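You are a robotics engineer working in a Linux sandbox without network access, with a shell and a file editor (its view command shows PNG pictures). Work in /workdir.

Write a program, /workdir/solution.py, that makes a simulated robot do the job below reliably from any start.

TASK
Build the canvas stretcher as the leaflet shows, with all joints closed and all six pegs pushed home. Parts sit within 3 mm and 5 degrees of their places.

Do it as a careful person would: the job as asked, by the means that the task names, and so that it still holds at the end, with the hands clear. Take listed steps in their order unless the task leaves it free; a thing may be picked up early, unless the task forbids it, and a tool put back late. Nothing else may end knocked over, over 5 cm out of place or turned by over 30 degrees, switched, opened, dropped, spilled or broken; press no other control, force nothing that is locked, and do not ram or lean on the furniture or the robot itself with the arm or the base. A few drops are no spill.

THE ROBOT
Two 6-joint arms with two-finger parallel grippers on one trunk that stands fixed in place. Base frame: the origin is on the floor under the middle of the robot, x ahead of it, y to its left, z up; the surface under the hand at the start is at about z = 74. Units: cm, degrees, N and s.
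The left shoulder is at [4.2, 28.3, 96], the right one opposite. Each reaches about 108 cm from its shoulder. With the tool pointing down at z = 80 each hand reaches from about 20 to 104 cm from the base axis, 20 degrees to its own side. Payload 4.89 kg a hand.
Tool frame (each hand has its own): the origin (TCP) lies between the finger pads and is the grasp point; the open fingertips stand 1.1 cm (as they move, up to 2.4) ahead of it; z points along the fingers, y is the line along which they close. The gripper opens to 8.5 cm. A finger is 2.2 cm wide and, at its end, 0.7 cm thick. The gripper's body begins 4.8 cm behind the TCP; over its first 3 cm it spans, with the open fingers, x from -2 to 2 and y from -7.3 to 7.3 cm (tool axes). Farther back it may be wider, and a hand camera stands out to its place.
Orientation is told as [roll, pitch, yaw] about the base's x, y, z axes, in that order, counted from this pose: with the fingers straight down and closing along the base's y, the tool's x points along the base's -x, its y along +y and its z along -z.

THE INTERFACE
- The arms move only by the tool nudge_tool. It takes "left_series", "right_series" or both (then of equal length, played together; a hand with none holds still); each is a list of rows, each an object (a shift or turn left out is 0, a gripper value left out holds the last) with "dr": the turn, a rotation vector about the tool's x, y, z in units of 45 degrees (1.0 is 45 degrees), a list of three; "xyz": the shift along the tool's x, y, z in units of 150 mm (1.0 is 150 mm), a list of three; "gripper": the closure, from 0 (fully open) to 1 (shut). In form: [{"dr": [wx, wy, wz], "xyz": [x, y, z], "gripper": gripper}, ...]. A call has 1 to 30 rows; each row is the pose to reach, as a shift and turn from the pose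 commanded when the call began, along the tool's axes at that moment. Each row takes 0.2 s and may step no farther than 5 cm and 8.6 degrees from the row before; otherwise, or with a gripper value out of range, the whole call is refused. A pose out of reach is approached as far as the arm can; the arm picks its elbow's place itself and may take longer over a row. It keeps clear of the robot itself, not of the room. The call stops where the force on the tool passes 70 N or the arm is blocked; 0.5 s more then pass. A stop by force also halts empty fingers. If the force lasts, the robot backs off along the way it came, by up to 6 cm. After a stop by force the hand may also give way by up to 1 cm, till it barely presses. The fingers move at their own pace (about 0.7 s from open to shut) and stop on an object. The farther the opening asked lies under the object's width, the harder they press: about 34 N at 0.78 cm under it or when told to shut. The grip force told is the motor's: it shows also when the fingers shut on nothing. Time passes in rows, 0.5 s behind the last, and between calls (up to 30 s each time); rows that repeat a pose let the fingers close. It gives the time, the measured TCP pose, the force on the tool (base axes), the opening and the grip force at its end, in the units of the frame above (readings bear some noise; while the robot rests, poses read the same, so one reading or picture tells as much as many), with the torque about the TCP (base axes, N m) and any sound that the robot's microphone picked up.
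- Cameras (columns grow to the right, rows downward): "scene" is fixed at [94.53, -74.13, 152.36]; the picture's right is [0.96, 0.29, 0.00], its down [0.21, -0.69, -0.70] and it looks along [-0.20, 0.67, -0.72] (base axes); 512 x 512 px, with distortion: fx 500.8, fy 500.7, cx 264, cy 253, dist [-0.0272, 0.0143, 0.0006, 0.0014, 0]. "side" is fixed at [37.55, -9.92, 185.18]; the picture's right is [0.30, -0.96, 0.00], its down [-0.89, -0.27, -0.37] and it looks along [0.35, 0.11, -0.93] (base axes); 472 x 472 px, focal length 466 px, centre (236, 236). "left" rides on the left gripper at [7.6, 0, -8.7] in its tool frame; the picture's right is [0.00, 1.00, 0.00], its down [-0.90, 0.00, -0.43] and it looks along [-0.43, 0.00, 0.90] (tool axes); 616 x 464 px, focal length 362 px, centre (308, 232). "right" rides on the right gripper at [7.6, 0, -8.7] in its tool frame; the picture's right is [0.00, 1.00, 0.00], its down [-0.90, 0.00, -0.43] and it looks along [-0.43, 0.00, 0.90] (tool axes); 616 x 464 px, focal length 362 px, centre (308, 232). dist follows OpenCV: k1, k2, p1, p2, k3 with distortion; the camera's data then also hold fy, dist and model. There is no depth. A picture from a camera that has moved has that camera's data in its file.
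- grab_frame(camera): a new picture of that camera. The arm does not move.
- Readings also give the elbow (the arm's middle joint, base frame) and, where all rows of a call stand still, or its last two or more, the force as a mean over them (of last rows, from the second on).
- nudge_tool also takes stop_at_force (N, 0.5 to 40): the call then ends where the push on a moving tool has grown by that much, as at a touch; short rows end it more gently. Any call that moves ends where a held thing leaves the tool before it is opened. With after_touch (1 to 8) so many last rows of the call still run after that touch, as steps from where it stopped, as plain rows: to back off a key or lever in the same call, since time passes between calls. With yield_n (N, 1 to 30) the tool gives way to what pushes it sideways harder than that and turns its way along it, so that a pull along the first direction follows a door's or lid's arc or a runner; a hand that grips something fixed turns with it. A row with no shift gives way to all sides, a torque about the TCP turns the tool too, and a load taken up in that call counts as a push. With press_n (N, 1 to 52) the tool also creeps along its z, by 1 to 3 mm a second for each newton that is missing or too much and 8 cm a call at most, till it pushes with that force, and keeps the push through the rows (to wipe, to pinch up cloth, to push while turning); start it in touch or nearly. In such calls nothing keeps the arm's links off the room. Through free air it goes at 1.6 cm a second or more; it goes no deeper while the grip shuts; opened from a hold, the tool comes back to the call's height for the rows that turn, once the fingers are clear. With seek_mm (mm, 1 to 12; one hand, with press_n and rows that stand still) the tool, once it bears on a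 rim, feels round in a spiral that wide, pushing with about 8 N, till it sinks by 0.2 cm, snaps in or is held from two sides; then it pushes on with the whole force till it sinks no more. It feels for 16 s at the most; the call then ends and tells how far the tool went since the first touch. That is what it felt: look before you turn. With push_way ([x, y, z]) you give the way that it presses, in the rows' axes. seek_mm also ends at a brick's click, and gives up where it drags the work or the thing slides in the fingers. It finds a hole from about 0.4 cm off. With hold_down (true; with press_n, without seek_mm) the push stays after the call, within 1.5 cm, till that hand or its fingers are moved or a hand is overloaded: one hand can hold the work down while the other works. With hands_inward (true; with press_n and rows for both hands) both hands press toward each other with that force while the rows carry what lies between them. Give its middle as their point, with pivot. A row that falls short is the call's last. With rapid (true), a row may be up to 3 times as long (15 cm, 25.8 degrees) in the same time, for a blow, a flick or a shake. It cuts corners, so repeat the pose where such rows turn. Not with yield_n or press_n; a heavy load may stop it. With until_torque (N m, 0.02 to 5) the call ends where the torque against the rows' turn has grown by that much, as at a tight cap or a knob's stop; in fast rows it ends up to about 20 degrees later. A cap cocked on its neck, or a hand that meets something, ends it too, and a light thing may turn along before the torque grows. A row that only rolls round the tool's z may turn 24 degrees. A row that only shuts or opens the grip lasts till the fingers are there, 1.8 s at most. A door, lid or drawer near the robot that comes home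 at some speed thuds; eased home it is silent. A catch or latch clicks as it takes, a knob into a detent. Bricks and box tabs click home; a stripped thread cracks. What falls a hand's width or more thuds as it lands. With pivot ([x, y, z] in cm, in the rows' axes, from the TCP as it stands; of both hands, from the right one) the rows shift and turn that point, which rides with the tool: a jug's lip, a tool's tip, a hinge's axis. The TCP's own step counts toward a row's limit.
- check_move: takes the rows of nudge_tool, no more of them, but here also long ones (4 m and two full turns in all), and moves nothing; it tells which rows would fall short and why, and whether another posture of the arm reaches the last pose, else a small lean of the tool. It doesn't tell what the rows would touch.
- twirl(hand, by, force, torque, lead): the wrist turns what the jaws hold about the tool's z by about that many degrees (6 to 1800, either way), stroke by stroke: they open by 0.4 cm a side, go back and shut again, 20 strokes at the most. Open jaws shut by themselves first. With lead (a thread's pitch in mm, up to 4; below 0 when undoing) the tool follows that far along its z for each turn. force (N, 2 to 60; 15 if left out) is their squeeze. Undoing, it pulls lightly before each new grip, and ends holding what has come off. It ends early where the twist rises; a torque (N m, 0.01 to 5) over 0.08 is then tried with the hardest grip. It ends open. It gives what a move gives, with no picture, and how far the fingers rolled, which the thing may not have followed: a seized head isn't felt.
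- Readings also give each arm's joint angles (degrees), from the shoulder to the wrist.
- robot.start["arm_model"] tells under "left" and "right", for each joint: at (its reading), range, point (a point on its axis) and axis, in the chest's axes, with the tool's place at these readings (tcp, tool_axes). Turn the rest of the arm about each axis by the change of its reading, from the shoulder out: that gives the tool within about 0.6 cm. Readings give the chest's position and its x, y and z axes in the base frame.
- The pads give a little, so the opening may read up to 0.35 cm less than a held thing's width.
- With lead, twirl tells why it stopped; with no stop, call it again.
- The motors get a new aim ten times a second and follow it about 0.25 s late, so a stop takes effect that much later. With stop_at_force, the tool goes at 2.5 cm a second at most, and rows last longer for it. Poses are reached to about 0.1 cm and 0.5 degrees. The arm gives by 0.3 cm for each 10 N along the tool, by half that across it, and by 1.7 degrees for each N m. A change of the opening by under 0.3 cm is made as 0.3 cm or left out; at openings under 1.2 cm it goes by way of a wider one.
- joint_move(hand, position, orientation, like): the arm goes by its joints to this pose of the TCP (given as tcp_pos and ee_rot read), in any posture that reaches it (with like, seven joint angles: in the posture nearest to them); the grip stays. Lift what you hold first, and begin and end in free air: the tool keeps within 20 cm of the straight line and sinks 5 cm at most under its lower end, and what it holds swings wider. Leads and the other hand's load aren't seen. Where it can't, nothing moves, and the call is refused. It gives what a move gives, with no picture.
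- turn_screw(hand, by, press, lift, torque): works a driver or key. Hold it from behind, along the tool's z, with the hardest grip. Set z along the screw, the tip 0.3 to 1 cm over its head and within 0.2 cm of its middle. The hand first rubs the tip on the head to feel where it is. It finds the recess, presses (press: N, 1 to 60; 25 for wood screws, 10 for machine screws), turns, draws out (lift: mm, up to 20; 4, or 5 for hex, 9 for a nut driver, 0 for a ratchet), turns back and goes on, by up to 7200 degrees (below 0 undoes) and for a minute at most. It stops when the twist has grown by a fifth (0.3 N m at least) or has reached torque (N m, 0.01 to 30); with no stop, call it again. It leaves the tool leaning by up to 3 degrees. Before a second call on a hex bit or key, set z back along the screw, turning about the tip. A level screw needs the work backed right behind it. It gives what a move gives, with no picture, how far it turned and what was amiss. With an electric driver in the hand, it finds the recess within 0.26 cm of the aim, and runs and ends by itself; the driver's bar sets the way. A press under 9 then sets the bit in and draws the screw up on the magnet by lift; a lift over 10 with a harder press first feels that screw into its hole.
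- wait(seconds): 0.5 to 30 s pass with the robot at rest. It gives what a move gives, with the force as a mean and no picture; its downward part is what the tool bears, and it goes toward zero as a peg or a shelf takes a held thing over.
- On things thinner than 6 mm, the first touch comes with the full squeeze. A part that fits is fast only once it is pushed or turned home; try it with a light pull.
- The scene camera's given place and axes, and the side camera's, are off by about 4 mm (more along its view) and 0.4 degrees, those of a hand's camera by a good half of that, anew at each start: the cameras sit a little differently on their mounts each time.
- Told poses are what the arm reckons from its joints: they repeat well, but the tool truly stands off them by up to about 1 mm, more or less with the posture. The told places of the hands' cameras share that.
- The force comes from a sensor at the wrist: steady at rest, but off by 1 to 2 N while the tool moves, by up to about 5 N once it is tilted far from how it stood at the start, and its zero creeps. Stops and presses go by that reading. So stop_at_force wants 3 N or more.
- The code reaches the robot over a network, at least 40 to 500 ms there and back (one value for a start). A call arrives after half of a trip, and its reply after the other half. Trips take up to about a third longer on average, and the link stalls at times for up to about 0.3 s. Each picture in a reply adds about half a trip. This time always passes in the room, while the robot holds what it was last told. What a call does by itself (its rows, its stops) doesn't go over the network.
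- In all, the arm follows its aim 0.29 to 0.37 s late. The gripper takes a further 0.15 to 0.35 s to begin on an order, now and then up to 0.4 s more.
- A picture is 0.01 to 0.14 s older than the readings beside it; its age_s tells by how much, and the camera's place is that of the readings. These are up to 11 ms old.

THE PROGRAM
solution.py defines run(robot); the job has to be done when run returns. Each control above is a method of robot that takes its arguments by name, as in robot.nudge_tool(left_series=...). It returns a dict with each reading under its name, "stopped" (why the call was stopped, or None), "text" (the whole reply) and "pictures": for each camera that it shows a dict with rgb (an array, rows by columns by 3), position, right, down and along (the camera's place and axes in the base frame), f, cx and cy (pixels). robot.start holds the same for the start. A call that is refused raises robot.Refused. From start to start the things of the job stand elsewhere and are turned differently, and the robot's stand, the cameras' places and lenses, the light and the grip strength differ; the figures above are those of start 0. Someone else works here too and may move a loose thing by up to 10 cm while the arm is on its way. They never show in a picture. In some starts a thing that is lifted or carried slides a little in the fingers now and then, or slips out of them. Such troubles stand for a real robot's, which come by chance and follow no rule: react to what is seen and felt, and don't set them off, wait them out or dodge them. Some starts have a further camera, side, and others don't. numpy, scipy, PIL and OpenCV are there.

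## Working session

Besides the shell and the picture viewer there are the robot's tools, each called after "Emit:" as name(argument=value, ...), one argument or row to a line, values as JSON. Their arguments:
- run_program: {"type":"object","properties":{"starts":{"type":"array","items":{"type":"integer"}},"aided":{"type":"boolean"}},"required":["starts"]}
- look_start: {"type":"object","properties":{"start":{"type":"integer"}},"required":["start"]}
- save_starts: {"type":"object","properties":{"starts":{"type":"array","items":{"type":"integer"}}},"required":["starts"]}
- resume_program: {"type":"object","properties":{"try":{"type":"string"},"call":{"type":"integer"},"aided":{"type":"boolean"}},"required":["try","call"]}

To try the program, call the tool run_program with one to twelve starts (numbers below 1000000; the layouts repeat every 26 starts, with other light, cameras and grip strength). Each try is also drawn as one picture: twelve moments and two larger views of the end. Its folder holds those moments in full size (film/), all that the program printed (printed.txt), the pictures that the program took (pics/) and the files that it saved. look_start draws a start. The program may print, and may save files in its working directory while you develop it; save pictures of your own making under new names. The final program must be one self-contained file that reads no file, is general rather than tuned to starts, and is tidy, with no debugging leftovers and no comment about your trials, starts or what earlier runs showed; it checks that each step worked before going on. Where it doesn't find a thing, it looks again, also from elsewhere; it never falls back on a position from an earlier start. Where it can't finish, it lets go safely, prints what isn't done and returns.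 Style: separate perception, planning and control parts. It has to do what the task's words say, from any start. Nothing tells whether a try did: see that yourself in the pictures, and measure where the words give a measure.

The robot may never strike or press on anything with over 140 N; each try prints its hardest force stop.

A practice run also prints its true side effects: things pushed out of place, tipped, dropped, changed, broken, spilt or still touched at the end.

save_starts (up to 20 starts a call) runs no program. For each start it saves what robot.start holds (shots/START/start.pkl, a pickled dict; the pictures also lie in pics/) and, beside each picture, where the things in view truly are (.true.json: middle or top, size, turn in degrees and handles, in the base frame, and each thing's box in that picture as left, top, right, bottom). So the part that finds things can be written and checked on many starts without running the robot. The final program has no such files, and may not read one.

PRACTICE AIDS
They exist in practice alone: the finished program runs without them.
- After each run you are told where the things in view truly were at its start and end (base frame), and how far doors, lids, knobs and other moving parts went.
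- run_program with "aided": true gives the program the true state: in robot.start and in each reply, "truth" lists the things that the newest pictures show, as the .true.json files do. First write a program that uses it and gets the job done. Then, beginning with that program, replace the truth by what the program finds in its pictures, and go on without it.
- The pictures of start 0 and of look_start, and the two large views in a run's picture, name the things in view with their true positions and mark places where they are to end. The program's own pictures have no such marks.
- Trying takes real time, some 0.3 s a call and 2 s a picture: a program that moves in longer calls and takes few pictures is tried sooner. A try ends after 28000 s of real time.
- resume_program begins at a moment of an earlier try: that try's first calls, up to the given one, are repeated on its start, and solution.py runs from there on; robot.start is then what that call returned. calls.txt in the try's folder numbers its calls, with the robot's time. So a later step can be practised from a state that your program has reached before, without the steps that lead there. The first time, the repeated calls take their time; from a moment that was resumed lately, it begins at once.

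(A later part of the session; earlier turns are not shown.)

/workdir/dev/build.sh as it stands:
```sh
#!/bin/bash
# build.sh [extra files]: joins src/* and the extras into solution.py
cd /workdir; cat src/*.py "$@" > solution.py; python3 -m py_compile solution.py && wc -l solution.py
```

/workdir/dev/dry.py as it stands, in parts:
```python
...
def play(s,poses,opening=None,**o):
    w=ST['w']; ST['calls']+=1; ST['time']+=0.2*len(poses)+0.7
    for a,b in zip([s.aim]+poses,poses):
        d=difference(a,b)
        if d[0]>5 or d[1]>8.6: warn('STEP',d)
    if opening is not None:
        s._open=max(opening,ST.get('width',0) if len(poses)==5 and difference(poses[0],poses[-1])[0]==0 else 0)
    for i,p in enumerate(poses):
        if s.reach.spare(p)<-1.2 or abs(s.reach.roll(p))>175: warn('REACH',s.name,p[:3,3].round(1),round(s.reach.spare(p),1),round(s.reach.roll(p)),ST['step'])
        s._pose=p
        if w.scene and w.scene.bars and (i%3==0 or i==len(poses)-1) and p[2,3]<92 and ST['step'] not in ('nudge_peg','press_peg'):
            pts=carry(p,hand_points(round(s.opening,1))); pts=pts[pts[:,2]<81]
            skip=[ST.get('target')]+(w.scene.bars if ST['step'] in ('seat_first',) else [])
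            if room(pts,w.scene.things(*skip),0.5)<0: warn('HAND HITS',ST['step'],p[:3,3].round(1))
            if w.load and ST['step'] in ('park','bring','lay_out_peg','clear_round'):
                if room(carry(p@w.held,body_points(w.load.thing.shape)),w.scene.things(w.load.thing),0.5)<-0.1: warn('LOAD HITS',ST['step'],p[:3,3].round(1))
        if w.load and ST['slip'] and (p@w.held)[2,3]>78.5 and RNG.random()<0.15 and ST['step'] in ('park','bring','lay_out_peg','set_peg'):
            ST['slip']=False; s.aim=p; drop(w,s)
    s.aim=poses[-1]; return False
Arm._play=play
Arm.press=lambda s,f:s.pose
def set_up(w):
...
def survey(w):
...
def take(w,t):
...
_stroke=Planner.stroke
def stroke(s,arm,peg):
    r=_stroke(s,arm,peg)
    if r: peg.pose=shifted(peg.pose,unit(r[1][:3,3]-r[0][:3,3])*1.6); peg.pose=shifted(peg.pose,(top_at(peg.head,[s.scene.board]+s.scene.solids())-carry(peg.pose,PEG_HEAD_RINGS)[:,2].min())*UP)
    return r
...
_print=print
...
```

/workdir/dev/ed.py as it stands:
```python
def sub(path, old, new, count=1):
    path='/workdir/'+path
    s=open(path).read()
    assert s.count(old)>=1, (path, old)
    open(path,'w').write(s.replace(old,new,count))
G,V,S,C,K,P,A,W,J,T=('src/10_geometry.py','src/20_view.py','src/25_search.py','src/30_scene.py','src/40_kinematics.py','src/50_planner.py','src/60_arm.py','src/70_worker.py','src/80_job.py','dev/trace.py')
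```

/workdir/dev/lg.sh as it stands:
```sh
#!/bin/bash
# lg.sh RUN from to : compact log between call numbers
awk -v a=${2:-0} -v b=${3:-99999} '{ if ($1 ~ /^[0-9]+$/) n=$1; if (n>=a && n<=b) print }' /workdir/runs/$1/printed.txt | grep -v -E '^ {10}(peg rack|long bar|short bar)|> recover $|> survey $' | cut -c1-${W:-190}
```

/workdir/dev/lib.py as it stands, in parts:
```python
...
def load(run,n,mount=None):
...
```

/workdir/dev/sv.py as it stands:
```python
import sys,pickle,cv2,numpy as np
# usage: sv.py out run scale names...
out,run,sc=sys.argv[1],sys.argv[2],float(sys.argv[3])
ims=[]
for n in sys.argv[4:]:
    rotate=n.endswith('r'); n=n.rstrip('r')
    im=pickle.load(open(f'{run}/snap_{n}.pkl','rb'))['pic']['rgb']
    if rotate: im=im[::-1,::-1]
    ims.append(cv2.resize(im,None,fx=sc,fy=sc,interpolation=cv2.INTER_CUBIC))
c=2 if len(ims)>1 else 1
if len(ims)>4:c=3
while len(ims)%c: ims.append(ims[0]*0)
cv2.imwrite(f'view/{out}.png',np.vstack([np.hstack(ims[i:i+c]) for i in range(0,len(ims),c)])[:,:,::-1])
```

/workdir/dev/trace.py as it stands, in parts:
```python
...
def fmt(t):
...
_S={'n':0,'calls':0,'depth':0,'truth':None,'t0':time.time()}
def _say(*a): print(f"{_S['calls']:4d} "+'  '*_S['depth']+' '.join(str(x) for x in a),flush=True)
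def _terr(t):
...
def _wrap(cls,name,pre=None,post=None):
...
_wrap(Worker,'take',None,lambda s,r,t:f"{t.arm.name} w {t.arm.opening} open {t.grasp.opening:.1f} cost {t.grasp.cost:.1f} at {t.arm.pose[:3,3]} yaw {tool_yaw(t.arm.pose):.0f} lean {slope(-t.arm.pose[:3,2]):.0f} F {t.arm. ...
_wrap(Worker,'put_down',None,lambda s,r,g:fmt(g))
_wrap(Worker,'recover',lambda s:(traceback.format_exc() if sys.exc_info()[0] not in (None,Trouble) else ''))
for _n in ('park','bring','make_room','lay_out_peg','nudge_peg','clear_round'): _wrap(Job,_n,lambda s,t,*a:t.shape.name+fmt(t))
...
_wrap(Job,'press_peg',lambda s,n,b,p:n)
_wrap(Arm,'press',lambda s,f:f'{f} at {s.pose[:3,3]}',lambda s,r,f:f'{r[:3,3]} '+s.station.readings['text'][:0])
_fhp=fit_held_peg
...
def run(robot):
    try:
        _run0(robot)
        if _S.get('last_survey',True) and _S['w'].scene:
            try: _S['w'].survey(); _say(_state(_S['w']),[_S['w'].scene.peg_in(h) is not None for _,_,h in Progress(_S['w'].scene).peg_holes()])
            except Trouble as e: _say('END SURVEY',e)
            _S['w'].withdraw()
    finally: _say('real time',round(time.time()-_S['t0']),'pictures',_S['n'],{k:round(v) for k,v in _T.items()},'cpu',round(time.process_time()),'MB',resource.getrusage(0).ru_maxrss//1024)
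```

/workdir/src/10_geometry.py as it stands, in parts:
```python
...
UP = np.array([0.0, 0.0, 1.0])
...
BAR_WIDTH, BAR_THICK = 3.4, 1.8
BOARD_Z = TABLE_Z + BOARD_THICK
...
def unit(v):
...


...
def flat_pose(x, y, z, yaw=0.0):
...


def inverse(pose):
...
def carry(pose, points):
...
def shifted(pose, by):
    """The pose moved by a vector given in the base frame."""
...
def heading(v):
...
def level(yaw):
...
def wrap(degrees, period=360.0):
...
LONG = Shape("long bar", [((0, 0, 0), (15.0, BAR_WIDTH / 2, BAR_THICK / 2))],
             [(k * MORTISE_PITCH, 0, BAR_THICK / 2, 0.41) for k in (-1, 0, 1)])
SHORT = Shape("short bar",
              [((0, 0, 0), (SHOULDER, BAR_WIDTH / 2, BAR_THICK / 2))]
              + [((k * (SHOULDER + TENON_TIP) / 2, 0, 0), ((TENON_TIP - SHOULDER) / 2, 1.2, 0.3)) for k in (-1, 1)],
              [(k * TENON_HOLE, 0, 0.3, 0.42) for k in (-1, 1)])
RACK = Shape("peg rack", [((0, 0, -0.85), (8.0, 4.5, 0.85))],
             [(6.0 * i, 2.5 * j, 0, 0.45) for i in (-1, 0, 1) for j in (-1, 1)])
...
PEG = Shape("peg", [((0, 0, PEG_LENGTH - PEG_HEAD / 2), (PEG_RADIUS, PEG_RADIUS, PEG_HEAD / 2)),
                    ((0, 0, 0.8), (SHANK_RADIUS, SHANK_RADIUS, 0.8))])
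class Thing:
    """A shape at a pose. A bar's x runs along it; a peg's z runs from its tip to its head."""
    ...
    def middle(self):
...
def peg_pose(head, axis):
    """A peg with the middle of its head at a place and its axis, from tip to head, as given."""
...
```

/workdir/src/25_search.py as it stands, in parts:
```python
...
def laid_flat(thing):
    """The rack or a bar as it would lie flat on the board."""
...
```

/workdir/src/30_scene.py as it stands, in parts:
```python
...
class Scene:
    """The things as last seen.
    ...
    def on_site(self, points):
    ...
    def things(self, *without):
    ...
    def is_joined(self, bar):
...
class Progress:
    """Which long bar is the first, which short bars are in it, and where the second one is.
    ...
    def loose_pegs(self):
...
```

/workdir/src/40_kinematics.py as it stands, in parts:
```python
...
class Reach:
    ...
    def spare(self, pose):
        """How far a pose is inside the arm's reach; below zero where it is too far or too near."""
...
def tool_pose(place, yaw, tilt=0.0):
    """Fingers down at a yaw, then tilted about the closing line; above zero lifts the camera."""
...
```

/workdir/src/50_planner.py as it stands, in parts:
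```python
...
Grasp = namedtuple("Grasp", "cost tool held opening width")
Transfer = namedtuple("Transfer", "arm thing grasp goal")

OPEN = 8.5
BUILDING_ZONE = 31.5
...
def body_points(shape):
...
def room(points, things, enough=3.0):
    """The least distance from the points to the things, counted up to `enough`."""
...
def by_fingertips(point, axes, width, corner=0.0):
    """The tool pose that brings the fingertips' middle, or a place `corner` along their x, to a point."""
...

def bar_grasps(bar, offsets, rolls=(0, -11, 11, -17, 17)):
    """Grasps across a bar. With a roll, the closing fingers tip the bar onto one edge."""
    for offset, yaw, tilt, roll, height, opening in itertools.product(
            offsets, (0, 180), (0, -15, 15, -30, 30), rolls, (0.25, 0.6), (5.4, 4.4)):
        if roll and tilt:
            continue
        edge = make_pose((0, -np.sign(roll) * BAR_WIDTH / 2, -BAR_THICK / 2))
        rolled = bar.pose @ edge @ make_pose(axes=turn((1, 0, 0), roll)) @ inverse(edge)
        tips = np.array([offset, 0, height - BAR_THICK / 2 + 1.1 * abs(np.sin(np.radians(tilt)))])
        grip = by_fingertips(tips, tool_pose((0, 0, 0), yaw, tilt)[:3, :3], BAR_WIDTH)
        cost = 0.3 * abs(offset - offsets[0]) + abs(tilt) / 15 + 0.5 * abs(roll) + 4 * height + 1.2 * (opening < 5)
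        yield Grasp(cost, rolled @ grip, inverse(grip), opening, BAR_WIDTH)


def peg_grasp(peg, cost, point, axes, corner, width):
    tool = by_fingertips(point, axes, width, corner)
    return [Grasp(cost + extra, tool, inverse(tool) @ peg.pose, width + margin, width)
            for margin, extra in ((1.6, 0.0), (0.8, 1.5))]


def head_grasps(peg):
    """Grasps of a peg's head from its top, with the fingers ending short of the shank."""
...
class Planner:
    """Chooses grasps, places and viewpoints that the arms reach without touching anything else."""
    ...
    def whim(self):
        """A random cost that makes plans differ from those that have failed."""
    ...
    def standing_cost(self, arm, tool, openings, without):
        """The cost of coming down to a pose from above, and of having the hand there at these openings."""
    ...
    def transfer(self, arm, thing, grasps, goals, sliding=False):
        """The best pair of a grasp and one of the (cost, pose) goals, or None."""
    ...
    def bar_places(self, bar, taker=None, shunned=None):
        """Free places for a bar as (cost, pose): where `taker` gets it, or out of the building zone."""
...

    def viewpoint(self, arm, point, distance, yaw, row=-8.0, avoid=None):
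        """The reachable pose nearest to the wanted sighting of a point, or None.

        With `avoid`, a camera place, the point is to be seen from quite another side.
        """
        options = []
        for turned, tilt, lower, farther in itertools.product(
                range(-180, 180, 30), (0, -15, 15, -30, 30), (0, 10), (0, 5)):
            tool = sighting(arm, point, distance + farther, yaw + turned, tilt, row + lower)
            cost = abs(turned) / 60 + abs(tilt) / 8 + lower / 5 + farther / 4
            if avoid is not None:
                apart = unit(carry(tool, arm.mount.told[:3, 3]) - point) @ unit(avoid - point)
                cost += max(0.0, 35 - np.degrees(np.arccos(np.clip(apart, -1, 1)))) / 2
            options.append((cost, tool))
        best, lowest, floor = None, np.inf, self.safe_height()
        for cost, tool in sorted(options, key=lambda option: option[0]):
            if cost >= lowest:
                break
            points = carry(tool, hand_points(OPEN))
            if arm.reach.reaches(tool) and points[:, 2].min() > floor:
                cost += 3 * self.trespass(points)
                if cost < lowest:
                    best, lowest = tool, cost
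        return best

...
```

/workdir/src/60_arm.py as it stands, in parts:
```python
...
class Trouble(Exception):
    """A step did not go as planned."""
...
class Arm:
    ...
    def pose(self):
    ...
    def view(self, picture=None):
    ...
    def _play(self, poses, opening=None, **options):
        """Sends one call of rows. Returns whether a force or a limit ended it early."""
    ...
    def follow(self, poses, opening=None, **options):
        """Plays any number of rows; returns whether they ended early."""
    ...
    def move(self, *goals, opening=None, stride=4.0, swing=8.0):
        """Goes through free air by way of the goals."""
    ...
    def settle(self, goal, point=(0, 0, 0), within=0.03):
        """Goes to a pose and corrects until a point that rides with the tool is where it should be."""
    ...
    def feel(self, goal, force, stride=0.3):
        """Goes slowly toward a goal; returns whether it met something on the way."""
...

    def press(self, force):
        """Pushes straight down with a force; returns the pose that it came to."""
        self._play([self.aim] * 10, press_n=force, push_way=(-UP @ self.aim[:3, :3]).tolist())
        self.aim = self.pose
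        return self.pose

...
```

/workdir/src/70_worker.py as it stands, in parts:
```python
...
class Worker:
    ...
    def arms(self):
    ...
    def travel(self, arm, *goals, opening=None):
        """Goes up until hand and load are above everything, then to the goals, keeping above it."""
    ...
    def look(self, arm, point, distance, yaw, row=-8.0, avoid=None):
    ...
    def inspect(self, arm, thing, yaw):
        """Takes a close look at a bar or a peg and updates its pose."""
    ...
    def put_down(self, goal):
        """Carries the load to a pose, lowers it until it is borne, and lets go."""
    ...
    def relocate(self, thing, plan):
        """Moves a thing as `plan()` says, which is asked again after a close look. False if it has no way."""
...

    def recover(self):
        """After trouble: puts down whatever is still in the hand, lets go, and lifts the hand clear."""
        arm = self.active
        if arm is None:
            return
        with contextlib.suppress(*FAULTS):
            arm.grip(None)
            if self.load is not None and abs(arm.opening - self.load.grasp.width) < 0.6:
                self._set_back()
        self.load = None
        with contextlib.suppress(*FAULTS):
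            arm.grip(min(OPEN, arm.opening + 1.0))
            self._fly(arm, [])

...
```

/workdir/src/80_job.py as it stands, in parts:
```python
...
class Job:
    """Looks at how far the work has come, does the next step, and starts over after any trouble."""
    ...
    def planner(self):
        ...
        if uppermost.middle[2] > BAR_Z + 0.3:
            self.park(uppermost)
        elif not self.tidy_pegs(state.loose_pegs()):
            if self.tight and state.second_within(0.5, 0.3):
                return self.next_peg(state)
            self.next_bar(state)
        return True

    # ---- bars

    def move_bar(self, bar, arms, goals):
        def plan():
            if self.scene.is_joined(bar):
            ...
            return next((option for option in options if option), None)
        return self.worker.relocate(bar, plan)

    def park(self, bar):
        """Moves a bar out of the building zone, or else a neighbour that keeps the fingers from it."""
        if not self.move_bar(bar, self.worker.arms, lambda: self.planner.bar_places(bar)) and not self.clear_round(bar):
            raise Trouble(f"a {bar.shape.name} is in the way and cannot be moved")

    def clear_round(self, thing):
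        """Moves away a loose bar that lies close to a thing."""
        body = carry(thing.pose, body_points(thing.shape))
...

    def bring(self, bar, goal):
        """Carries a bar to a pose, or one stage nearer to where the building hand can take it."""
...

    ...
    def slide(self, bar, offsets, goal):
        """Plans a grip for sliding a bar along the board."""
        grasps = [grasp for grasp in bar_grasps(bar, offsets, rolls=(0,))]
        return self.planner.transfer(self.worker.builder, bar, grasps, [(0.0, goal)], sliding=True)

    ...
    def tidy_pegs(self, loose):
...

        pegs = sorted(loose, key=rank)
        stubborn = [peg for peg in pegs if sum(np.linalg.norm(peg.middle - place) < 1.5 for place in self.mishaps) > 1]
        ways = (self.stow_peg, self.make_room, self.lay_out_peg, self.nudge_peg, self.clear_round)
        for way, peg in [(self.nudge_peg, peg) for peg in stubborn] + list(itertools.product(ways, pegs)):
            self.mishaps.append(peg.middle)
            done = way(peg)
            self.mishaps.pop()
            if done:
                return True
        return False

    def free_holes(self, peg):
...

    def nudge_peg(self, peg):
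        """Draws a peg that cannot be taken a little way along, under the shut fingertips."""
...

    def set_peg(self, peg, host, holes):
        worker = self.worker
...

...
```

```bash
cd /workdir/dev; cat > /tmp/e.py <<'E'
from ed import *
s=open('/workdir/'+P).read()
a=s.index('def bar_grasps'); b=s.index('def peg_grasp(')
s=s[:a]+'''def bar_grasps(bar, offsets):
    """Grasps across a bar, at offsets from its middle of which the first is preferred."""
    for offset, yaw, tilt, height, opening in itertools.product(
            offsets, (0, 180), (0, -15, 15, -30, 30), (0.25, 0.6), (5.4, 4.4)):
        tips = np.array([offset, 0, height - BAR_THICK / 2 + 1.1 * abs(np.sin(np.radians(tilt)))])
        grip = by_fingertips(tips, tool_pose((0, 0, 0), yaw, tilt)[:3, :3], BAR_WIDTH)
        cost = 0.3 * abs(offset - offsets[0]) + abs(tilt) / 15 + 4 * height + 1.2 * (opening < 5)
        yield Grasp(cost, bar.pose @ grip, inverse(grip), opening, BAR_WIDTH)


'''+s[b:]
a=s.index('    def stroke('); b=s.index('    def viewpoint(')
s=s[:a]+'''    def open_ways(self, arm, thing):
        """Level directions that lead a thing toward open space within an arm's reach, the best first."""
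        scene, options = self.scene, []
        body = carry(thing.pose, body_points(thing.shape))
        walls = scene.things(thing) + [scene.board] * bool(thing.middle[2] < BOARD_Z + 0.55)
        easy = thing.pose[:3, 2 if thing.shape is PEG else 1]
        for along in map(level, range(0, 360, 15)):
            ahead = thing.middle + 6 * along
            outside = abs(scene.on_site(ahead)[0]) - max(14.0, abs(scene.on_site(thing.middle)[0]) - 1)
            free = sum(room(body + step * along, walls) for step in (1.5, 3.0, 4.5))
            stretch = max(0.0, -arm.reach.spare(tool_pose(ahead + 8 * UP, 0)))
            if outside < 0 or (thing.shape is PEG and outside < 2):
                options.append((self.whim() + stretch / 2 - free / 1.5 - abs(along @ easy), along))
        return [along for _, along in sorted(options, key=lambda option: option[0])]

    def stroke(self, arm, thing):
        """A stroke of the fingertips over a thing's top that draws it toward open space, or None."""
        for along in self.open_ways(arm, thing):
            if thing.shape is PEG:
                tops = [thing.head * (1, 1, 0) + thing.bounds[1][2] * UP]
                yaws, opening, length = heading(along) + np.array((0, 180, 90, -90)), 0.0, 3.0
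                touched = [peg for peg in self.scene.pegs if np.linalg.norm(peg.middle - thing.middle) < 2.5]
            else:
                side = np.sign(along @ thing.pose[:3, 1])
                tops = carry(thing.pose, [(offset, 1.1 * side, BAR_THICK / 2) for offset in (0, -2, 2)])
                yaws, opening, length, touched = heading(thing.pose[:3, 0]) + np.array((90, -90)), 5.0, 6.0, [thing]
            for tilt, top, yaw, corner in itertools.product((0, -20, 20, -35, 35), tops, yaws, (0, -0.6, 0.6)):
                axes = tool_pose((0, 0, 0), yaw, tilt)[:3, :3]
                start = by_fingertips(top, axes, opening, -1.1 * np.sign(axes[2, 0]) if tilt else corner)
                way = [shifted(start, share * length * along) for share in (0.0, 0.5, 1.0)]
                if all(self.standing_cost(arm, pose, (opening,), touched) < np.inf for pose in way):
                    return Stroke(arm, start, length * along, opening)
        return None

'''+s[b:]
s=s.replace('Transfer = namedtuple("Transfer", "arm thing grasp goal")\n','Transfer = namedtuple("Transfer", "arm thing grasp goal")\nStroke = namedtuple("Stroke", "arm start way opening")\n')
open('/workdir/'+P,'w').write(s)

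sub(A,'''    def press(self, force):
        """Pushes straight down with a force; returns the pose that it came to."""
        self._play([self.aim] * 10, press_n=force, push_way=(-UP @ self.aim[:3, :3]).tolist())
''','''    def press(self, force, way=(0, 0, 0)):
        """Pushes straight down with a force, going along a way; returns the pose that it came to."""
        count = 10 + int(3 * np.linalg.norm(way))
        poses = [shifted(self.aim, share * np.asarray(way)) for share in np.linspace(0, 1, count)]
        self._play(poses, press_n=force, push_way=(-UP @ self.aim[:3, :3]).tolist())
''')
sub(W,'''    def recover(self):''','''    def draw_along(self, stroke):
        """Sets the fingertips lightly on a thing and draws it along."""
        arm, start, way, opening = stroke
        self.travel(arm, start, opening=opening)
        arm.grip(opening)
        arm.settle(shifted(start, (arm.aim[2, 3] - start[2, 3]) * UP), (0, 0, 2), 0.08)
        if arm.feel(shifted(start, -1.0 * UP), 4, 0.2):
            arm.press(6, way)
        arm.move(shifted(arm.aim, 4 * UP), stride=0.8)

    def recover(self):''')
s=open('/workdir/'+J).read()
s=s.replace(', rolls=(0,)','').replace('''        grasps = [grasp for grasp in bar_grasps(bar, offsets)]
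        return self.planner.transfer(self.worker.builder, bar, grasps, [(0.0, goal)], sliding=True)''','''        return self.planner.transfer(self.worker.builder, bar, bar_grasps(bar, offsets), [(0.0, goal)], sliding=True)''')
a=s.index('    def nudge_peg('); b=s.index('    def set_peg(')
s=s[:a]+s[b:]
s=s.replace('''    # ---- bars

''','''    # ---- things that cannot be taken as they lie

    def attempt(self, way, thing):
        """Tries a way of handling a thing. Where that ends in trouble, the thing's place is kept in mind."""
        self.mishaps.append(thing.middle)
        done = way(thing)
        self.mishaps.pop()
        return done

    def is_stubborn(self, thing):
        return sum(np.linalg.norm(thing.middle - place) < 1.5 for place in self.mishaps) > 1

    def nudge(self, thing):
        """Draws a thing a little way along, under the fingertips."""
        stroke = next(filter(None, (self.planner.stroke(arm, thing) for arm in self.worker.arms)), None)
        if stroke is None:
            return False
        self.mishaps = [thing.middle]
        self.worker.draw_along(stroke)
        self.worker.survey()
        return True

    def clear_round(self, thing):
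        """Moves away a loose bar that lies close to a thing."""
        body = carry(thing.pose, body_points(thing.shape))
        near = sorted((room(body, [bar], 4.0), i) for i, bar in enumerate(self.scene.bars)
                      if bar is not thing and not self.scene.is_joined(bar))
        return any(self.move_bar(bar, self.worker.arms, lambda: self.planner.bar_places(bar, shunned=thing))
                   for bar in (self.scene.bars[i] for gap, i in near if gap < 4.0))

    # ---- bars

''')
a=s.index('''    def clear_round(self, thing):''',s.index('    def park(')); b=s.index('    def bring(')
s=s[:a]+s[b:]
s=s.replace('''        return self.worker.relocate(bar, plan)

    def park(self, bar):
        """Moves a bar out of the building zone, or else a neighbour that keeps the fingers from it."""
        if not self.move_bar(bar, self.worker.arms, lambda: self.planner.bar_places(bar)) and not self.clear_round(bar):
            raise Trouble(f"a {bar.shape.name} is in the way and cannot be moved")
''','''        if self.is_stubborn(bar) and not self.scene.is_joined(bar) and self.nudge(bar):
            return True
        return self.attempt(lambda thing: self.worker.relocate(thing, plan), bar)

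    def park(self, bar):
        """Moves a bar out of the building zone, or else takes a step toward getting hold of it."""
        moved = self.move_bar(bar, self.worker.arms, lambda: self.planner.bar_places(bar))
        if not (moved or self.nudge(bar) or self.clear_round(bar)):
            raise Trouble(f"a {bar.shape.name} is in the way and cannot be moved")
''')
s=s.replace('''        stubborn = [peg for peg in pegs if sum(np.linalg.norm(peg.middle - place) < 1.5 for place in self.mishaps) > 1]
        ways = (self.stow_peg, self.make_room, self.lay_out_peg, self.nudge_peg, self.clear_round)
        for way, peg in [(self.nudge_peg, peg) for peg in stubborn] + list(itertools.product(ways, pegs)):
            self.mishaps.append(peg.middle)
            done = way(peg)
            self.mishaps.pop()
            if done:
                return True
        return False
''','''        ways = (self.stow_peg, self.make_room, self.lay_out_peg, self.nudge, self.clear_round)
        options = [(self.nudge, peg) for peg in pegs if self.is_stubborn(peg)] + list(itertools.product(ways, pegs))
        return any(self.attempt(way, peg) for way, peg in options)
''')
open('/workdir/'+J,'w').write(s)
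for f in (T,'dev/dry.py'):
    t=open('/workdir/'+f).read().replace("nudge_peg","nudge"); open('/workdir/'+f,'w').write(t)
sub('dev/dry.py','''    if r: peg.pose=shifted(peg.pose,unit(r[1][:3,3]-r[0][:3,3])*1.6);''','''    if r and peg.shape is not PEG: peg.pose=laid_flat(Thing(peg.shape,shifted(peg.pose,r.way))).pose
    elif r: peg.pose=shifted(peg.pose,unit(r.way)*1.6);''')
sub('dev/dry.py',"Arm.press=lambda s,f:s.pose","Arm.press=lambda s,f,w=0:s.pose")
sub(T,"lambda s,f:f'{f} at {s.pose[:3,3]}',lambda s,r,f:f'{r[:3,3]} '+s.station.readings['text'][:0])","lambda s,f,*a:f'{f} at {s.pose[:3,3]}',lambda s,r,f,*a:f'{r[:3,3]} F {s.force}')")
sub(T,'''def _say(*a): print(f"{_S['calls']:4d} "+'  '*_S['depth']+' '.join(str(x) for x in a),flush=True)''','''_LOG=open('log.txt','w'); _print=print
def _say(*a): _print(f"{_S['calls']:4d} "+'  '*_S['depth']+' '.join(str(x) for x in a),file=_LOG,flush=True)
def print(*a):
    _say(*a); _print(_S['calls'],*[str(x)[:70] for x in a])''')
sub(T,"    finally: _say('real time'","    finally: _print('real time',round(time.time()-_S['t0'])); _say('real time'")
sub(T,"_wrap(Worker,'put_down'","_wrap(Arm,'grip',None,lambda s,r,o:f'{o} -> {s.opening}') if 0 else None\n_wrap(Worker,'put_down'")
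sub(T,"_wrap(Worker,'recover',lambda s:(","_wrap(Worker,'recover',lambda s:f'w {s.active and s.active.opening} '+(")
sub('dev/lg.sh','printed.txt','log.txt')
E
PYTHONPATH=.:$PYTHONPATH python /tmp/e.py; cat > res.py <<'E'

class _Resumed:
    def __init__(s,robot,start): s._r=robot; s.start=start; s.Refused=robot.Refused
    def __getattr__(s,k): return getattr(s._r,k)
def resumed(robot,run,n,seed):
    SH={s.name:s for s in (LONG,SHORT,RACK,PEG)}
    start=pickle.load(open(f'/workdir/shots/{seed}/start.pkl','rb'))
    job=Job(_Resumed(robot,start)); w=job.worker; _S['w']=w
    w.station.readings=robot.wait(seconds=0.5)
    for arm in w.station.arms.values(): arm.aim=arm.pose
    for k in range(1,n+1):
        d=pickle.load(open(f'/workdir/runs/{run}/snap_{k}.pkl','rb')); arm=w.station.arms[d['hand']]
        arm.mount.told,arm.mount.correction=d['mount']; arm.mount.calibrated=not np.allclose(d['mount'][1],np.eye(4))
    T=[Thing(SH[a],b) for a,b in d['things']]; w.scene=Scene(T[0]); w.planner=Planner(w.scene)
    w.scene.bars=[t for t in T if t.shape in (LONG,SHORT)]; w.scene.pegs=[t for t in T if t.shape is PEG]
    w.builder,w.helper=sorted(w.station.arms.values(),key=lambda a:np.linalg.norm(a.reach.base-T[0].middle))
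    w.set_up=lambda:None
    return job
E
cat > /tmp/x1.py <<'E'
def run(robot):
    job=resumed(robot,'018_start19',51,19); w=job.worker
    bar=max(w.scene.bars,key=lambda b:b.middle[0])
    st=w.planner.stroke(w.helper,bar); print(st.start[:3,3],st.start[:3,2],st.way)
    w.draw_along(st)
    w.look(w.helper,bar.middle+st.way,23,0)
    print([ (t['centre'],t['yaw'],t['tilt']) for t in _S['truth'] if 'short' in t['name']])
    _say([ (t['centre'],t['yaw'],t['tilt']) for t in _S['truth'] if 'short' in t['name']])
E
ls ../shots | tr '\n' ' '; ./build.sh dev/trace.py dev/res.py /tmp/x1.py; python dry.py 19; grep -n -A1 nudge /tmp/dry_19.txt
```

```text
0 1 10 11 12 13 14 15 16 17 18 19 2 20 21 22 23 24 25 3 4 5 6 7 8 9 2436 solution.py
19 OK cpu 10 {'park': 2, 'nudge': 1} {} []
22: > nudge [103.1  27.1  75.8]
23- > bring [97.3 28.7 75.8]
```

Emit:
resume_program(
  try="018_start19",
  call=254,
  aided=true,
)

```text
start 19: the program ran to its end; ended at 484 s after 11 calls; force stops 0; side effects: none; picture: runs/019_start19/film.png
truly, at the start (base frame, cm): long stretcher bar middle [89.0, -25.0, 75.8], turned -90.0 degrees; short stretcher bar middle [79.0, 29.0, 75.8], turned -90.0 degrees; short stretcher bar middle [90.9, 32.1, 75.8], turned 101.0 degrees; short stretcher bar middle [103.1, 27.1, 75.8], turned 93.0 degrees; stretcher peg middle [75.1, -42.1, 76.3], turned -65.0 degrees; stretcher peg middle [83.1, -17.8, 76.3], turned -14.0 degrees; stretcher peg middle [91.2, -13.7, 76.3], turned 18.0 degrees; stretcher peg middle [97.1, -33.1, 76.4], turned 102.0 degrees; stretcher peg middle [85.3, -13.5, 76.3], turned 9.0 degrees; stretcher peg middle [73.5, -33.8, 76.3], turned -78.0 degrees; long stretcher bar middle [88.7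, -0.7, 75.8], turned 58.0 degrees; stretcher work board middle [89.0, -1.0, 75.3], turned -90.0 degrees
truly, at the end (base frame, cm): long stretcher bar middle [82.4, -31.8, 75.8], turned -90.0 degrees; short stretcher bar middle [79.0, 29.0, 75.8], turned -90.0 degrees; short stretcher bar middle [90.9, 32.1, 75.8], turned 101.0 degrees; short stretcher bar middle [102.5, 27.3, 75.8], turned 94.0 degrees; stretcher peg middle [83.0, -40.5, 76.4], turned -60.0 degrees; stretcher peg middle [89.0, -35.5, 76.4], turned -30.0 degrees; stretcher peg middle [95.0, -35.5, 76.4], turned 0.0 degrees; stretcher peg middle [95.1, -40.5, 76.4], turned 97.0 degrees; stretcher peg middle [83.0, -35.5, 76.4], turned 0.0 degrees; stretcher peg middle [88.9, -40.6, 76.4], turned -90.0 degrees; long stretcher bar middle [88.9, 2.4, 75.8], turned 90.0 degrees; stretcher leaflet middle [121.1, 11.3, 87.3], turned -97.0 degrees; stretcher work board middle [89.0, -1.0, 75.3], turned -90.0 degrees
0 [102.238  27.035  79.043] [ 0.341  0.02  -0.94 ] [-5.796  1.553  0.   ]
10 [([79.0, 29.0, 75.8], -90.0, 0), ([90.9, 32.1, 75.8], 101.0, 0), ([102
```

```bash
cd /workdir; cat runs/019_start19/log.txt | cut -c1-250; python dev/sv.py a runs/019_start19 1 1
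```

```text
   0 [102.238  27.035  79.043] [ 0.341  0.02  -0.94 ] [-5.796  1.553  0.   ]
   5 · left {'stop_at_force': 4} stopped in row 17 (lef dF [0.  0.4 0.7] miss [-0.058 -0.005  0.947] w 5.06 
   5 > press 6 at [102.18  27.03  78.99]
   6   · left {'press_n': 6}  dF [ 1.5 -0.7  2.5] miss [ 0.106 -0.043 -1.79 ] w 5.06 
   6 < press #0 [96.49 28.54 77.2 ] F [ 0.3 -0.5  4.7]
  10 [([79.0, 29.0, 75.8], -90.0, 0), ([90.9, 32.1, 75.8], 101.0, 0), ([102.5, 27.3, 75.8], 94.0, 0)]
  10 [([79.0, 29.0, 75.8], -90.0, 0), ([90.9, 32.1, 75.8], 101.0, 0), ([102.5, 27.3, 75.8], 94.0, 0)]
```

```bash
cd /workdir/dev; cat > /tmp/x1.py <<'E'
def run(robot):
    job=resumed(robot,'018_start19',51,19); w=job.worker; arm=w.helper
    bar=max(w.scene.bars,key=lambda b:b.middle[0])
    st=w.planner.stroke(w.helper,bar)
    arm,start,way,opening=st
    start=shifted(start,(1.2,0,0))
    w.travel(arm,start,opening=opening); arm.grip(opening)
    arm.settle(shifted(start, (arm.aim[2, 3] - start[2, 3]) * UP), (0, 0, 2), 0.08)
    arm.feel(shifted(start, -1.0 * UP), 4, 0.2); _say(arm.station.readings['text'])
    arm.press(8)
    for k in range(4):
        arm.move(shifted(arm.aim,0.5*unit(way)),stride=0.15); 
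        arm.view()
        _say(arm.pose[:3,3],arm.force,[ (t['centre'],t['yaw'],t['tilt']) for t in _S['truth'] if 'short' in t['name']][-1:])
E
./build.sh dev/trace.py dev/res.py /tmp/x1.py
```

```text
2442 solution.py
```

Emit:
resume_program(
  try="018_start19",
  call=254,
  aided=true,
)

```text
start 19: the program ran to its end; ended at 486 s after 18 calls; force stops 0; side effects: stretcher cross is still touched; picture: runs/020_start19/film.png
truly, at the start (base frame, cm): long stretcher bar middle [89.0, -25.0, 75.8], turned -90.0 degrees; short stretcher bar middle [79.0, 29.0, 75.8], turned -90.0 degrees; short stretcher bar middle [90.9, 32.1, 75.8], turned 101.0 degrees; short stretcher bar middle [103.1, 27.1, 75.8], turned 93.0 degrees; stretcher peg middle [75.1, -42.1, 76.3], turned -65.0 degrees; stretcher peg middle [83.1, -17.8, 76.3], turned -14.0 degrees; stretcher peg middle [91.2, -13.7, 76.3], turned 18.0 degrees; stretcher peg middle [97.1, -33.1, 76.4], turned 102.0 degrees; stretcher peg middle [85.3, -13.5, 76.3], turned 9.0 degrees; stretcher peg middle [73.5, -33.8, 76.3], turned -78.0 degrees; long stretcher bar middle [88.7, -0.7, 75.8], turned 58.0 degrees; stretcher work board middle [89.0, -1.0, 75.3], turned -90.0 degrees
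truly, at the end (base frame, cm): long stretcher bar middle [82.4, -31.8, 75.8], turned -90.0 degrees; short stretcher bar middle [79.0, 29.0, 75.8], turned -90.0 degrees; short stretcher bar middle [90.9, 32.1, 75.8], turned 101.0 degrees; short stretcher bar middle [101.3, 27.5, 75.8], turned 93.0 degrees; stretcher peg middle [83.0, -40.5, 76.4], turned -60.0 degrees; stretcher peg middle [89.0, -35.5, 76.4], turned -30.0 degrees; stretcher peg middle [95.0, -35.5, 76.4], turned 0.0 degrees; stretcher peg middle [95.1, -40.5, 76.4], turned 98.0 degrees; stretcher peg middle [83.0, -35.5, 76.4], turned 0.0 degrees; stretcher peg middle [88.9, -40.6, 76.4], turned -90.0 degrees; long stretcher bar middle [88.9, 2.4, 75.8], turned 90.0 degrees; stretcher leaflet middle [121.1, 11.3, 87.3], turned -97.0 degrees; stretcher work board middle [89.0, -1.0, 75.3], turned -90.0 degrees
```

```bash
cd /workdir; cat runs/020_start19/log.txt | cut -c1-250 | grep -v -E "^(right|left_joint|left_elbow|chest)"; python dev/sv.py a runs/020_start19 0.8 1 4
```

```text
   8 · left {'stop_at_force': 4} stopped in row 16 (lef dF [0.1 0.  0.5] miss [-0.008  0.015  0.967] w 5.06 
   8 time: 476.1
left_tcp_pos: [103.43, 27.05, 79.01]
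left_ee_rot: [-0.4, -20.0, 3.6]
left_force: [-1.1, -0.5, 1.4]
left_moment: [0.04, -0.12, -0.01]
left_width: 5.06
left_grip_force: 0.0
left joints allow a turn about the tool's z of: [180.0, -170.0]
stopped in row 16 (left hand): the force on the tool changed by as much as was asked; the commanded pose now lies on the row's line, as far along as the tool got
   8 > press 8 at [103.43  27.05  79.01]
   9   · left {'press_n': 8}  dF [-0.6  0.2  6.1] miss [ 0.01  0.   -0.02] w 5.09 
   9 < press #0 [103.44  27.05  78.99] F [-1.7 -0.3  7.5]
  11 [103.11  27.13  78.97] [ 1.  -0.5  5.9] [([102.8, 27.2, 75.8], 93.0, 0)]
  13 [102.57  27.26  79.  ] [ 1.3 -0.7  5.7] [([102.3, 27.3, 75.8], 93.0, 0)]
  15 [102.12  27.4   78.98] [ 1.4 -0.8  5.9] [([101.8, 27.4, 75.8], 93.0, 0)]
  17 [101.59  27.57  78.96] [ 1.5 -0.6  6.5] [([101.3, 27.5, 75.8], 93.0, 0)]
```

```bash
cd /workdir/dev; cat > /tmp/e.py <<'E'
from ed import *
sub(A,'''    def press(self, force, way=(0, 0, 0)):
        """Pushes straight down with a force, going along a way; returns the pose that it came to."""
        count = 10 + int(3 * np.linalg.norm(way))
        poses = [shifted(self.aim, share * np.asarray(way)) for share in np.linspace(0, 1, count)]
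        self._play(poses, press_n=force, push_way=(-UP @ self.aim[:3, :3]).tolist())
''','''    def press(self, force):
        """Pushes straight down with a force; returns the pose that it came to."""
        self._play([self.aim] * 10, press_n=force, push_way=(-UP @ self.aim[:3, :3]).tolist())
''')
sub(W,'''            arm.press(6, way)
''','''            arm.press(7)
            arm.feel(shifted(arm.aim, way), 8, 0.2)
''')
sub(P,'''                side = np.sign(along @ thing.pose[:3, 1])
                tops = carry(thing.pose, [(offset, 1.1 * side, BAR_THICK / 2) for offset in (0, -2, 2)])
''','''                higher = np.clip(5 * thing.pose[2, 1], -1.2, 1.2)
                tops = carry(thing.pose, [(offset, higher, BAR_THICK / 2) for offset in (0, -2, 2)])
''')
E
PYTHONPATH=.:$PYTHONPATH python /tmp/e.py; grep -n "survey #" ../runs/018_start19/printed.txt | sed -n 5,8p
cat > /tmp/x1.py <<'E'
def tr(k): _say([ (t['centre'],t['yaw'],t['tilt']) for t in _S['truth'] if k in t['name']])
def run(robot):
    job=resumed(robot,'018_start19',106,19); w=job.worker; arm=w.helper
    bar=max(w.scene.bars,key=lambda b:b.middle[0]); _say(fmt(bar))
    st=w.planner.stroke(w.helper,bar); _say(st.start[:3,3],st.start[:3,2],st.way)
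    w.draw_along(st)
    w.look(w.helper,bar.middle+st.way,23,0); tr('short')
    arm=w.builder
    peg=min(w.scene.pegs,key=lambda p:p.middle[0]-p.middle[1])
    w.inspect(arm,peg,0)
    t=w.planner.transfer(arm,peg,list(head_grasps(peg)),[(0,flat_pose(84,-20,BOARD_Z,y)) for y in range(0,360,30)])
    w.take(t); w.put_down(t.goal); w.inspect(arm,peg,0); tr('peg')
    for k in range(3):
        st=w.planner.stroke(arm,peg); _say(fmt(peg),st.start[:3,3],st.start[:3,2],st.way)
        w.draw_along(st); w.survey(); peg=Progress(w.scene).loose_pegs()[0]; _say(fmt(peg))
E
./build.sh dev/trace.py dev/res.py /tmp/x1.py
```

```text
95: 386 < survey #94 
108: 417 < survey #105 
122: 441 < survey #115 
136: 465 < survey #125 
2442 solution.py
```

Emit:
resume_program(
  try="018_start19",
  call=419,
  aided=true,
)

```text
start 19: the program ran to its end; ended at 1156 s after 135 calls; force stops 0; side effects: none; picture: runs/021_start19/film.png
truly, at the start (base frame, cm): long stretcher bar middle [89.0, -25.0, 75.8], turned -90.0 degrees; short stretcher bar middle [79.0, 29.0, 75.8], turned -90.0 degrees; short stretcher bar middle [90.9, 32.1, 75.8], turned 101.0 degrees; short stretcher bar middle [103.1, 27.1, 75.8], turned 93.0 degrees; stretcher peg middle [75.1, -42.1, 76.3], turned -65.0 degrees; stretcher peg middle [83.1, -17.8, 76.3], turned -14.0 degrees; stretcher peg middle [91.2, -13.7, 76.3], turned 18.0 degrees; stretcher peg middle [97.1, -33.1, 76.4], turned 102.0 degrees; stretcher peg middle [85.3, -13.5, 76.3], turned 9.0 degrees; stretcher peg middle [73.5, -33.8, 76.3], turned -78.0 degrees; long stretcher bar middle [88.7, -0.7, 75.8], turned 58.0 degrees; stretcher work board middle [89.0, -1.0, 75.3], turned -90.0 degrees
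truly, at the end (base frame, cm): long stretcher bar middle [82.4, -31.8, 75.8], turned -90.0 degrees; short stretcher bar middle [79.0, 29.0, 75.8], turned -90.0 degrees; short stretcher bar middle [90.9, 32.1, 75.8], turned 100.0 degrees; short stretcher bar middle [107.1, 27.4, 75.4], turned 94.0 degrees; stretcher peg middle [83.0, -40.5, 76.4], turned -60.0 degrees; stretcher peg middle [89.0, -35.5, 76.4], turned -30.0 degrees; stretcher peg middle [95.0, -35.5, 76.4], turned 0.0 degrees; stretcher peg middle [95.1, -40.5, 76.4], turned 97.0 degrees; stretcher peg middle [84.7, -17.5, 75.6], turned 139.0 degrees; stretcher peg middle [88.9, -40.6, 76.4], turned -90.0 degrees; long stretcher bar middle [88.9, 2.4, 75.8], turned 90.0 degrees; stretcher work board middle [89.0, -1.0, 75.3], turned -90.0 degrees
```

```bash
cd /workdir; dev/lg.sh 021_start19
```

```text
   0 [105.35 27.09 75.74 yaw 92.48 p 1.1 r 26.6]
   0 [104.381  27.028  79.428] [ 0.573  0.025 -0.819] [-6.  0.  0.]
   8 · left {'stop_at_force': 4} stopped in row 17 (lef dF [0.  0.  1.6] miss [0.009 0.022 0.592] w 4.99 
   8 > press 7 at [104.39  27.05  79.02]
   9   · left {'press_n': 7}  dF [-1.2  0.3  5.2] miss [ 0.01 -0.02 -0.02] w 5.06 
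   9 < press #0 [104.4   27.03  79.  ] F [-2.9  0.7  7.3]
  10 · left {'stop_at_force': 8}  dF [ 1.   0.3 -5.9] miss [-0.01  0.03 -0.35] w 4.99 
  14 [([79.0, 29.0, 75.8], -90.0, 0), ([90.9, 32.1, 75.8], 100.0, 0), ([107.1, 27.4, 75.4], 94.0, 18)]
  17 < inspect #2 right peg [[ 83.05 -35.48  76.4 ] axis [-0.  0.  1.]] err [ 0.05  0.02 -0.  ] tilt 0
  26 < take #2 right w 1.34 open 3.0 cost 3.2 at [ 83.03 -35.58  79.21] yaw 0 lean 0 F [-0.1  0.5 -0.2]
  35 < put_down #2 [84.00 -20.00 74.90 yaw 0.00]
  39 < inspect #4 right peg [[ 84.07 -19.99  76.3 ] axis [-0.  0.  1.]] err [0.07 0.01 0.  ] tilt 0
  39 [([83.0, -40.5, 76.4], -60.0, 0), ([89.0, -35.5, 76.4], -30.0, 0), ([95.0, -35.5, 76.4], 0.0, 0), ([95.1, -40.5, 76.4], 97.0, 0), ([84.0, -20.0, 76.3], 0.0, 0), ([88.9, -40.6, 76.4], -9
  39 [[ 84.07 -19.99  76.3 ] axis [-0.  0.  1.]] [ 84.073 -19.989  80.13 ] [ 0.  0. -1.] [-2.121  2.121  0.   ]
  42 · right {'stop_at_force': 4} stopped in row 10 (rig dF [0.1 0.3 1. ] miss [ 0.007 -0.011  1.02 ] w 0.0 
  42 > press 7 at [ 84.08 -20.    80.15]
  43   · right {'press_n': 7}  dF [-0.6  0.   5.1] miss [ 0.07  0.04 -0.03] w 0.0 
  43 < press #4 [ 84.15 -19.96  80.12] F [-0.4  0.4  5.8]
  44 · right {'stop_at_force': 8}  dF [ 1.  -0.4 -5.9] miss [-0.059 -0.031 -0.34 ] w 0.0 
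  68 < survey #14 
          [ 84.7 -17.4  75.6]/90 [ 89.  -40.6  76.4]/0 [ 95.1 -40.5  76.4]/0 [ 83.  -40.5  76.4]/0 [ 89.  -35.5  76.4]/0 [ 95.1 -35.5  76.4]/0
  68 [[ 84.66 -17.42  75.6 ] axis [-0.77  0.64  0.  ]]
  68 [[ 84.66 -17.42  75.6 ] axis [-0.77  0.64  0.  ]] [ 84.044 -16.909  78.73 ] [ 0.  0. -1.] [-2.121  2.121  0.   ]
  75 · right {'stop_at_force': 4} stopped in row 17 (rig dF [0.  0.1 1.2] miss [ 0.066 -0.011  0.89 ] w 0.0 
  75 > press 7 at [ 84.11 -16.92  78.62]
  76   · right {'press_n': 7}  dF [-1.   0.4  5.2] miss [ 0.01  0.02 -0.01] w 0.0 
  76 < press #14 [ 84.12 -16.9   78.61] F [-0.6  0.8  6. ]
  77 · right {'stop_at_force': 8}  dF [ 0.4 -0.6 -5.9] miss [-0.059  0.009 -0.31 ] w 0.0 
 101 < survey #24 
          [ 84.7 -17.6  75.6]/90 [ 89.  -40.6  76.4]/0 [ 95.1 -40.5  76.4]/0 [ 83.  -40.5  76.4]/0 [ 89.  -35.5  76.4]/0 [ 95.1 -35.5  76.4]/0
 101 [[ 84.7  -17.59  75.6 ] axis [-0.77  0.64  0.  ]]
 101 [[ 84.7  -17.59  75.6 ] axis [-0.77  0.64  0.  ]] [ 84.092 -17.076  78.73 ] [ 0.  0. -1.] [-2.121  2.121  0.   ]
 108 · right {'stop_at_force': 4} stopped in row 18 (rig dF [-0.2  0.2  0.6] miss [-0.012  0.036  0.92 ] w 0.0 
 108 > press 7 at [ 84.08 -17.04  78.65]
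 109   · right {'press_n': 7}  dF [-1.   0.   4.8] miss [0.04 0.05 0.  ] w 0.0 
 109 < press #24 [ 84.12 -16.99  78.65] F [-0.6  0.7  5.7]
 110 · right {'stop_at_force': 8} stopped in row 1 (righ dF [ 0.9 -0.1 -4.9] miss [ 2.121 -2.121  0.01 ] w 0.0 
 134 < survey #34 
          [ 84.8 -17.6  75.6]/90 [ 95.1 -40.5  76.4]/0 [ 89.  -40.6  76.4]/0 [ 83.  -40.6  76.4]/0 [ 89.  -35.6  76.4]/0 [ 95.  -35.5  76.4]/0
 134 [[ 84.78 -17.59  75.6 ] axis [-0.77  0.64  0.  ]]
```

```bash
cd /workdir/dev; cat > /tmp/x1.py <<'E'
def tr(k): return [ (t['centre'],t['yaw'],t['tilt']) for t in _S['truth'] if k in t['name'] and t['centre'][1]>-30]
def run(robot):
    job=resumed(robot,'021_start19',14,19); w=job.worker; arm=w.builder
    w.resting.add(w.helper)
    peg=min(w.scene.pegs,key=lambda p:p.middle[2]); peg.pose=peg_pose(np.array([84.66,-17.42,75.6])+0.8*np.array([-0.77,0.64,0]),unit([-0.77,0.64,0]))
    for tilt,spin,dirn in ((0,0,0),(0,90,0),(20,0,0),(0,0,90)):
        w.inspect(arm,peg,0); _say('variant',tilt,spin,dirn,tr('peg'))
        along=level(heading(peg.pose[:3,2])+dirn)
        top=peg.head*(1,1,0)+peg.bounds[1][2]*UP
        axes=tool_pose((0,0,0),wrap(heading(along)+spin,180),tilt)[:3,:3]
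        start=by_fingertips(top,axes,0.0,-1.1*np.sign(axes[2,0]) if tilt else 0)
        w.travel(arm,start,opening=0.0); arm.grip(0.0)
        arm.settle(shifted(start, (arm.aim[2, 3] - start[2, 3]) * UP), (0, 0, 2), 0.08)
        arm.feel(shifted(start, -1.0 * UP), 4, 0.2); arm.press(6)
        for k in range(5):
            arm.follow([shifted(arm.aim,f*0.3*along) for f in (0.3,0.6,1,1)]); _say(arm.pose[:3,3],arm.force)
        arm.view(); _say(tr('peg'))
        arm.move(shifted(arm.aim, 4 * UP), stride=0.8)
        arm.view(); _say(tr('peg')); c=tr('peg')[0][0]; peg.pose=shifted(peg.pose,c-peg.middle)
E
sed -i 's/for k in range(1,n+1):/for run,k in ([("018_start19",k) for k in (100,106)] if seed==19 else [])+[(run,k) for k in range(1,n+1)]:/' res.py
./build.sh dev/trace.py dev/res.py /tmp/x1.py
```

```text
2446 solution.py
```

Emit:
resume_program(
  try="021_start19",
  call=488,
  aided=true,
)

```text
start 19: the program ran to its end; ended at 1121 s after 77 calls; force stops 0; side effects: none; picture: runs/022_start19/film.png
truly, at the start (base frame, cm): long stretcher bar middle [89.0, -25.0, 75.8], turned -90.0 degrees; short stretcher bar middle [79.0, 29.0, 75.8], turned -90.0 degrees; short stretcher bar middle [90.9, 32.1, 75.8], turned 101.0 degrees; short stretcher bar middle [103.1, 27.1, 75.8], turned 93.0 degrees; stretcher peg middle [75.1, -42.1, 76.3], turned -65.0 degrees; stretcher peg middle [83.1, -17.8, 76.3], turned -14.0 degrees; stretcher peg middle [91.2, -13.7, 76.3], turned 18.0 degrees; stretcher peg middle [97.1, -33.1, 76.4], turned 102.0 degrees; stretcher peg middle [85.3, -13.5, 76.3], turned 9.0 degrees; stretcher peg middle [73.5, -33.8, 76.3], turned -78.0 degrees; long stretcher bar middle [88.7, -0.7, 75.8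], turned 58.0 degrees; stretcher work board middle [89.0, -1.0, 75.3], turned -90.0 degrees
truly, at the end (base frame, cm): long stretcher bar middle [82.4, -31.8, 75.8], turned -90.0 degrees; short stretcher bar middle [79.0, 29.0, 75.8], turned -90.0 degrees; short stretcher bar middle [90.9, 32.1, 75.8], turned 100.0 degrees; short stretcher bar middle [107.1, 27.4, 75.4], turned 94.0 degrees; stretcher peg middle [83.0, -40.5, 76.4], turned -60.0 degrees; stretcher peg middle [89.0, -35.5, 76.4], turned -30.0 degrees; stretcher peg middle [95.0, -35.5, 76.4], turned 0.0 degrees; stretcher peg middle [95.1, -40.5, 76.4], turned 97.0 degrees; stretcher peg middle [84.5, -18.1, 75.6], turned 56.0 degrees; stretcher peg middle [88.9, -40.6, 76.4], turned -90.0 degrees; long stretcher bar middle [88.9, 2.4, 75.8], turned 90.0 degrees; stretcher work board middle [89.0, -1.0, 75.3], turned -90.0 degrees
```

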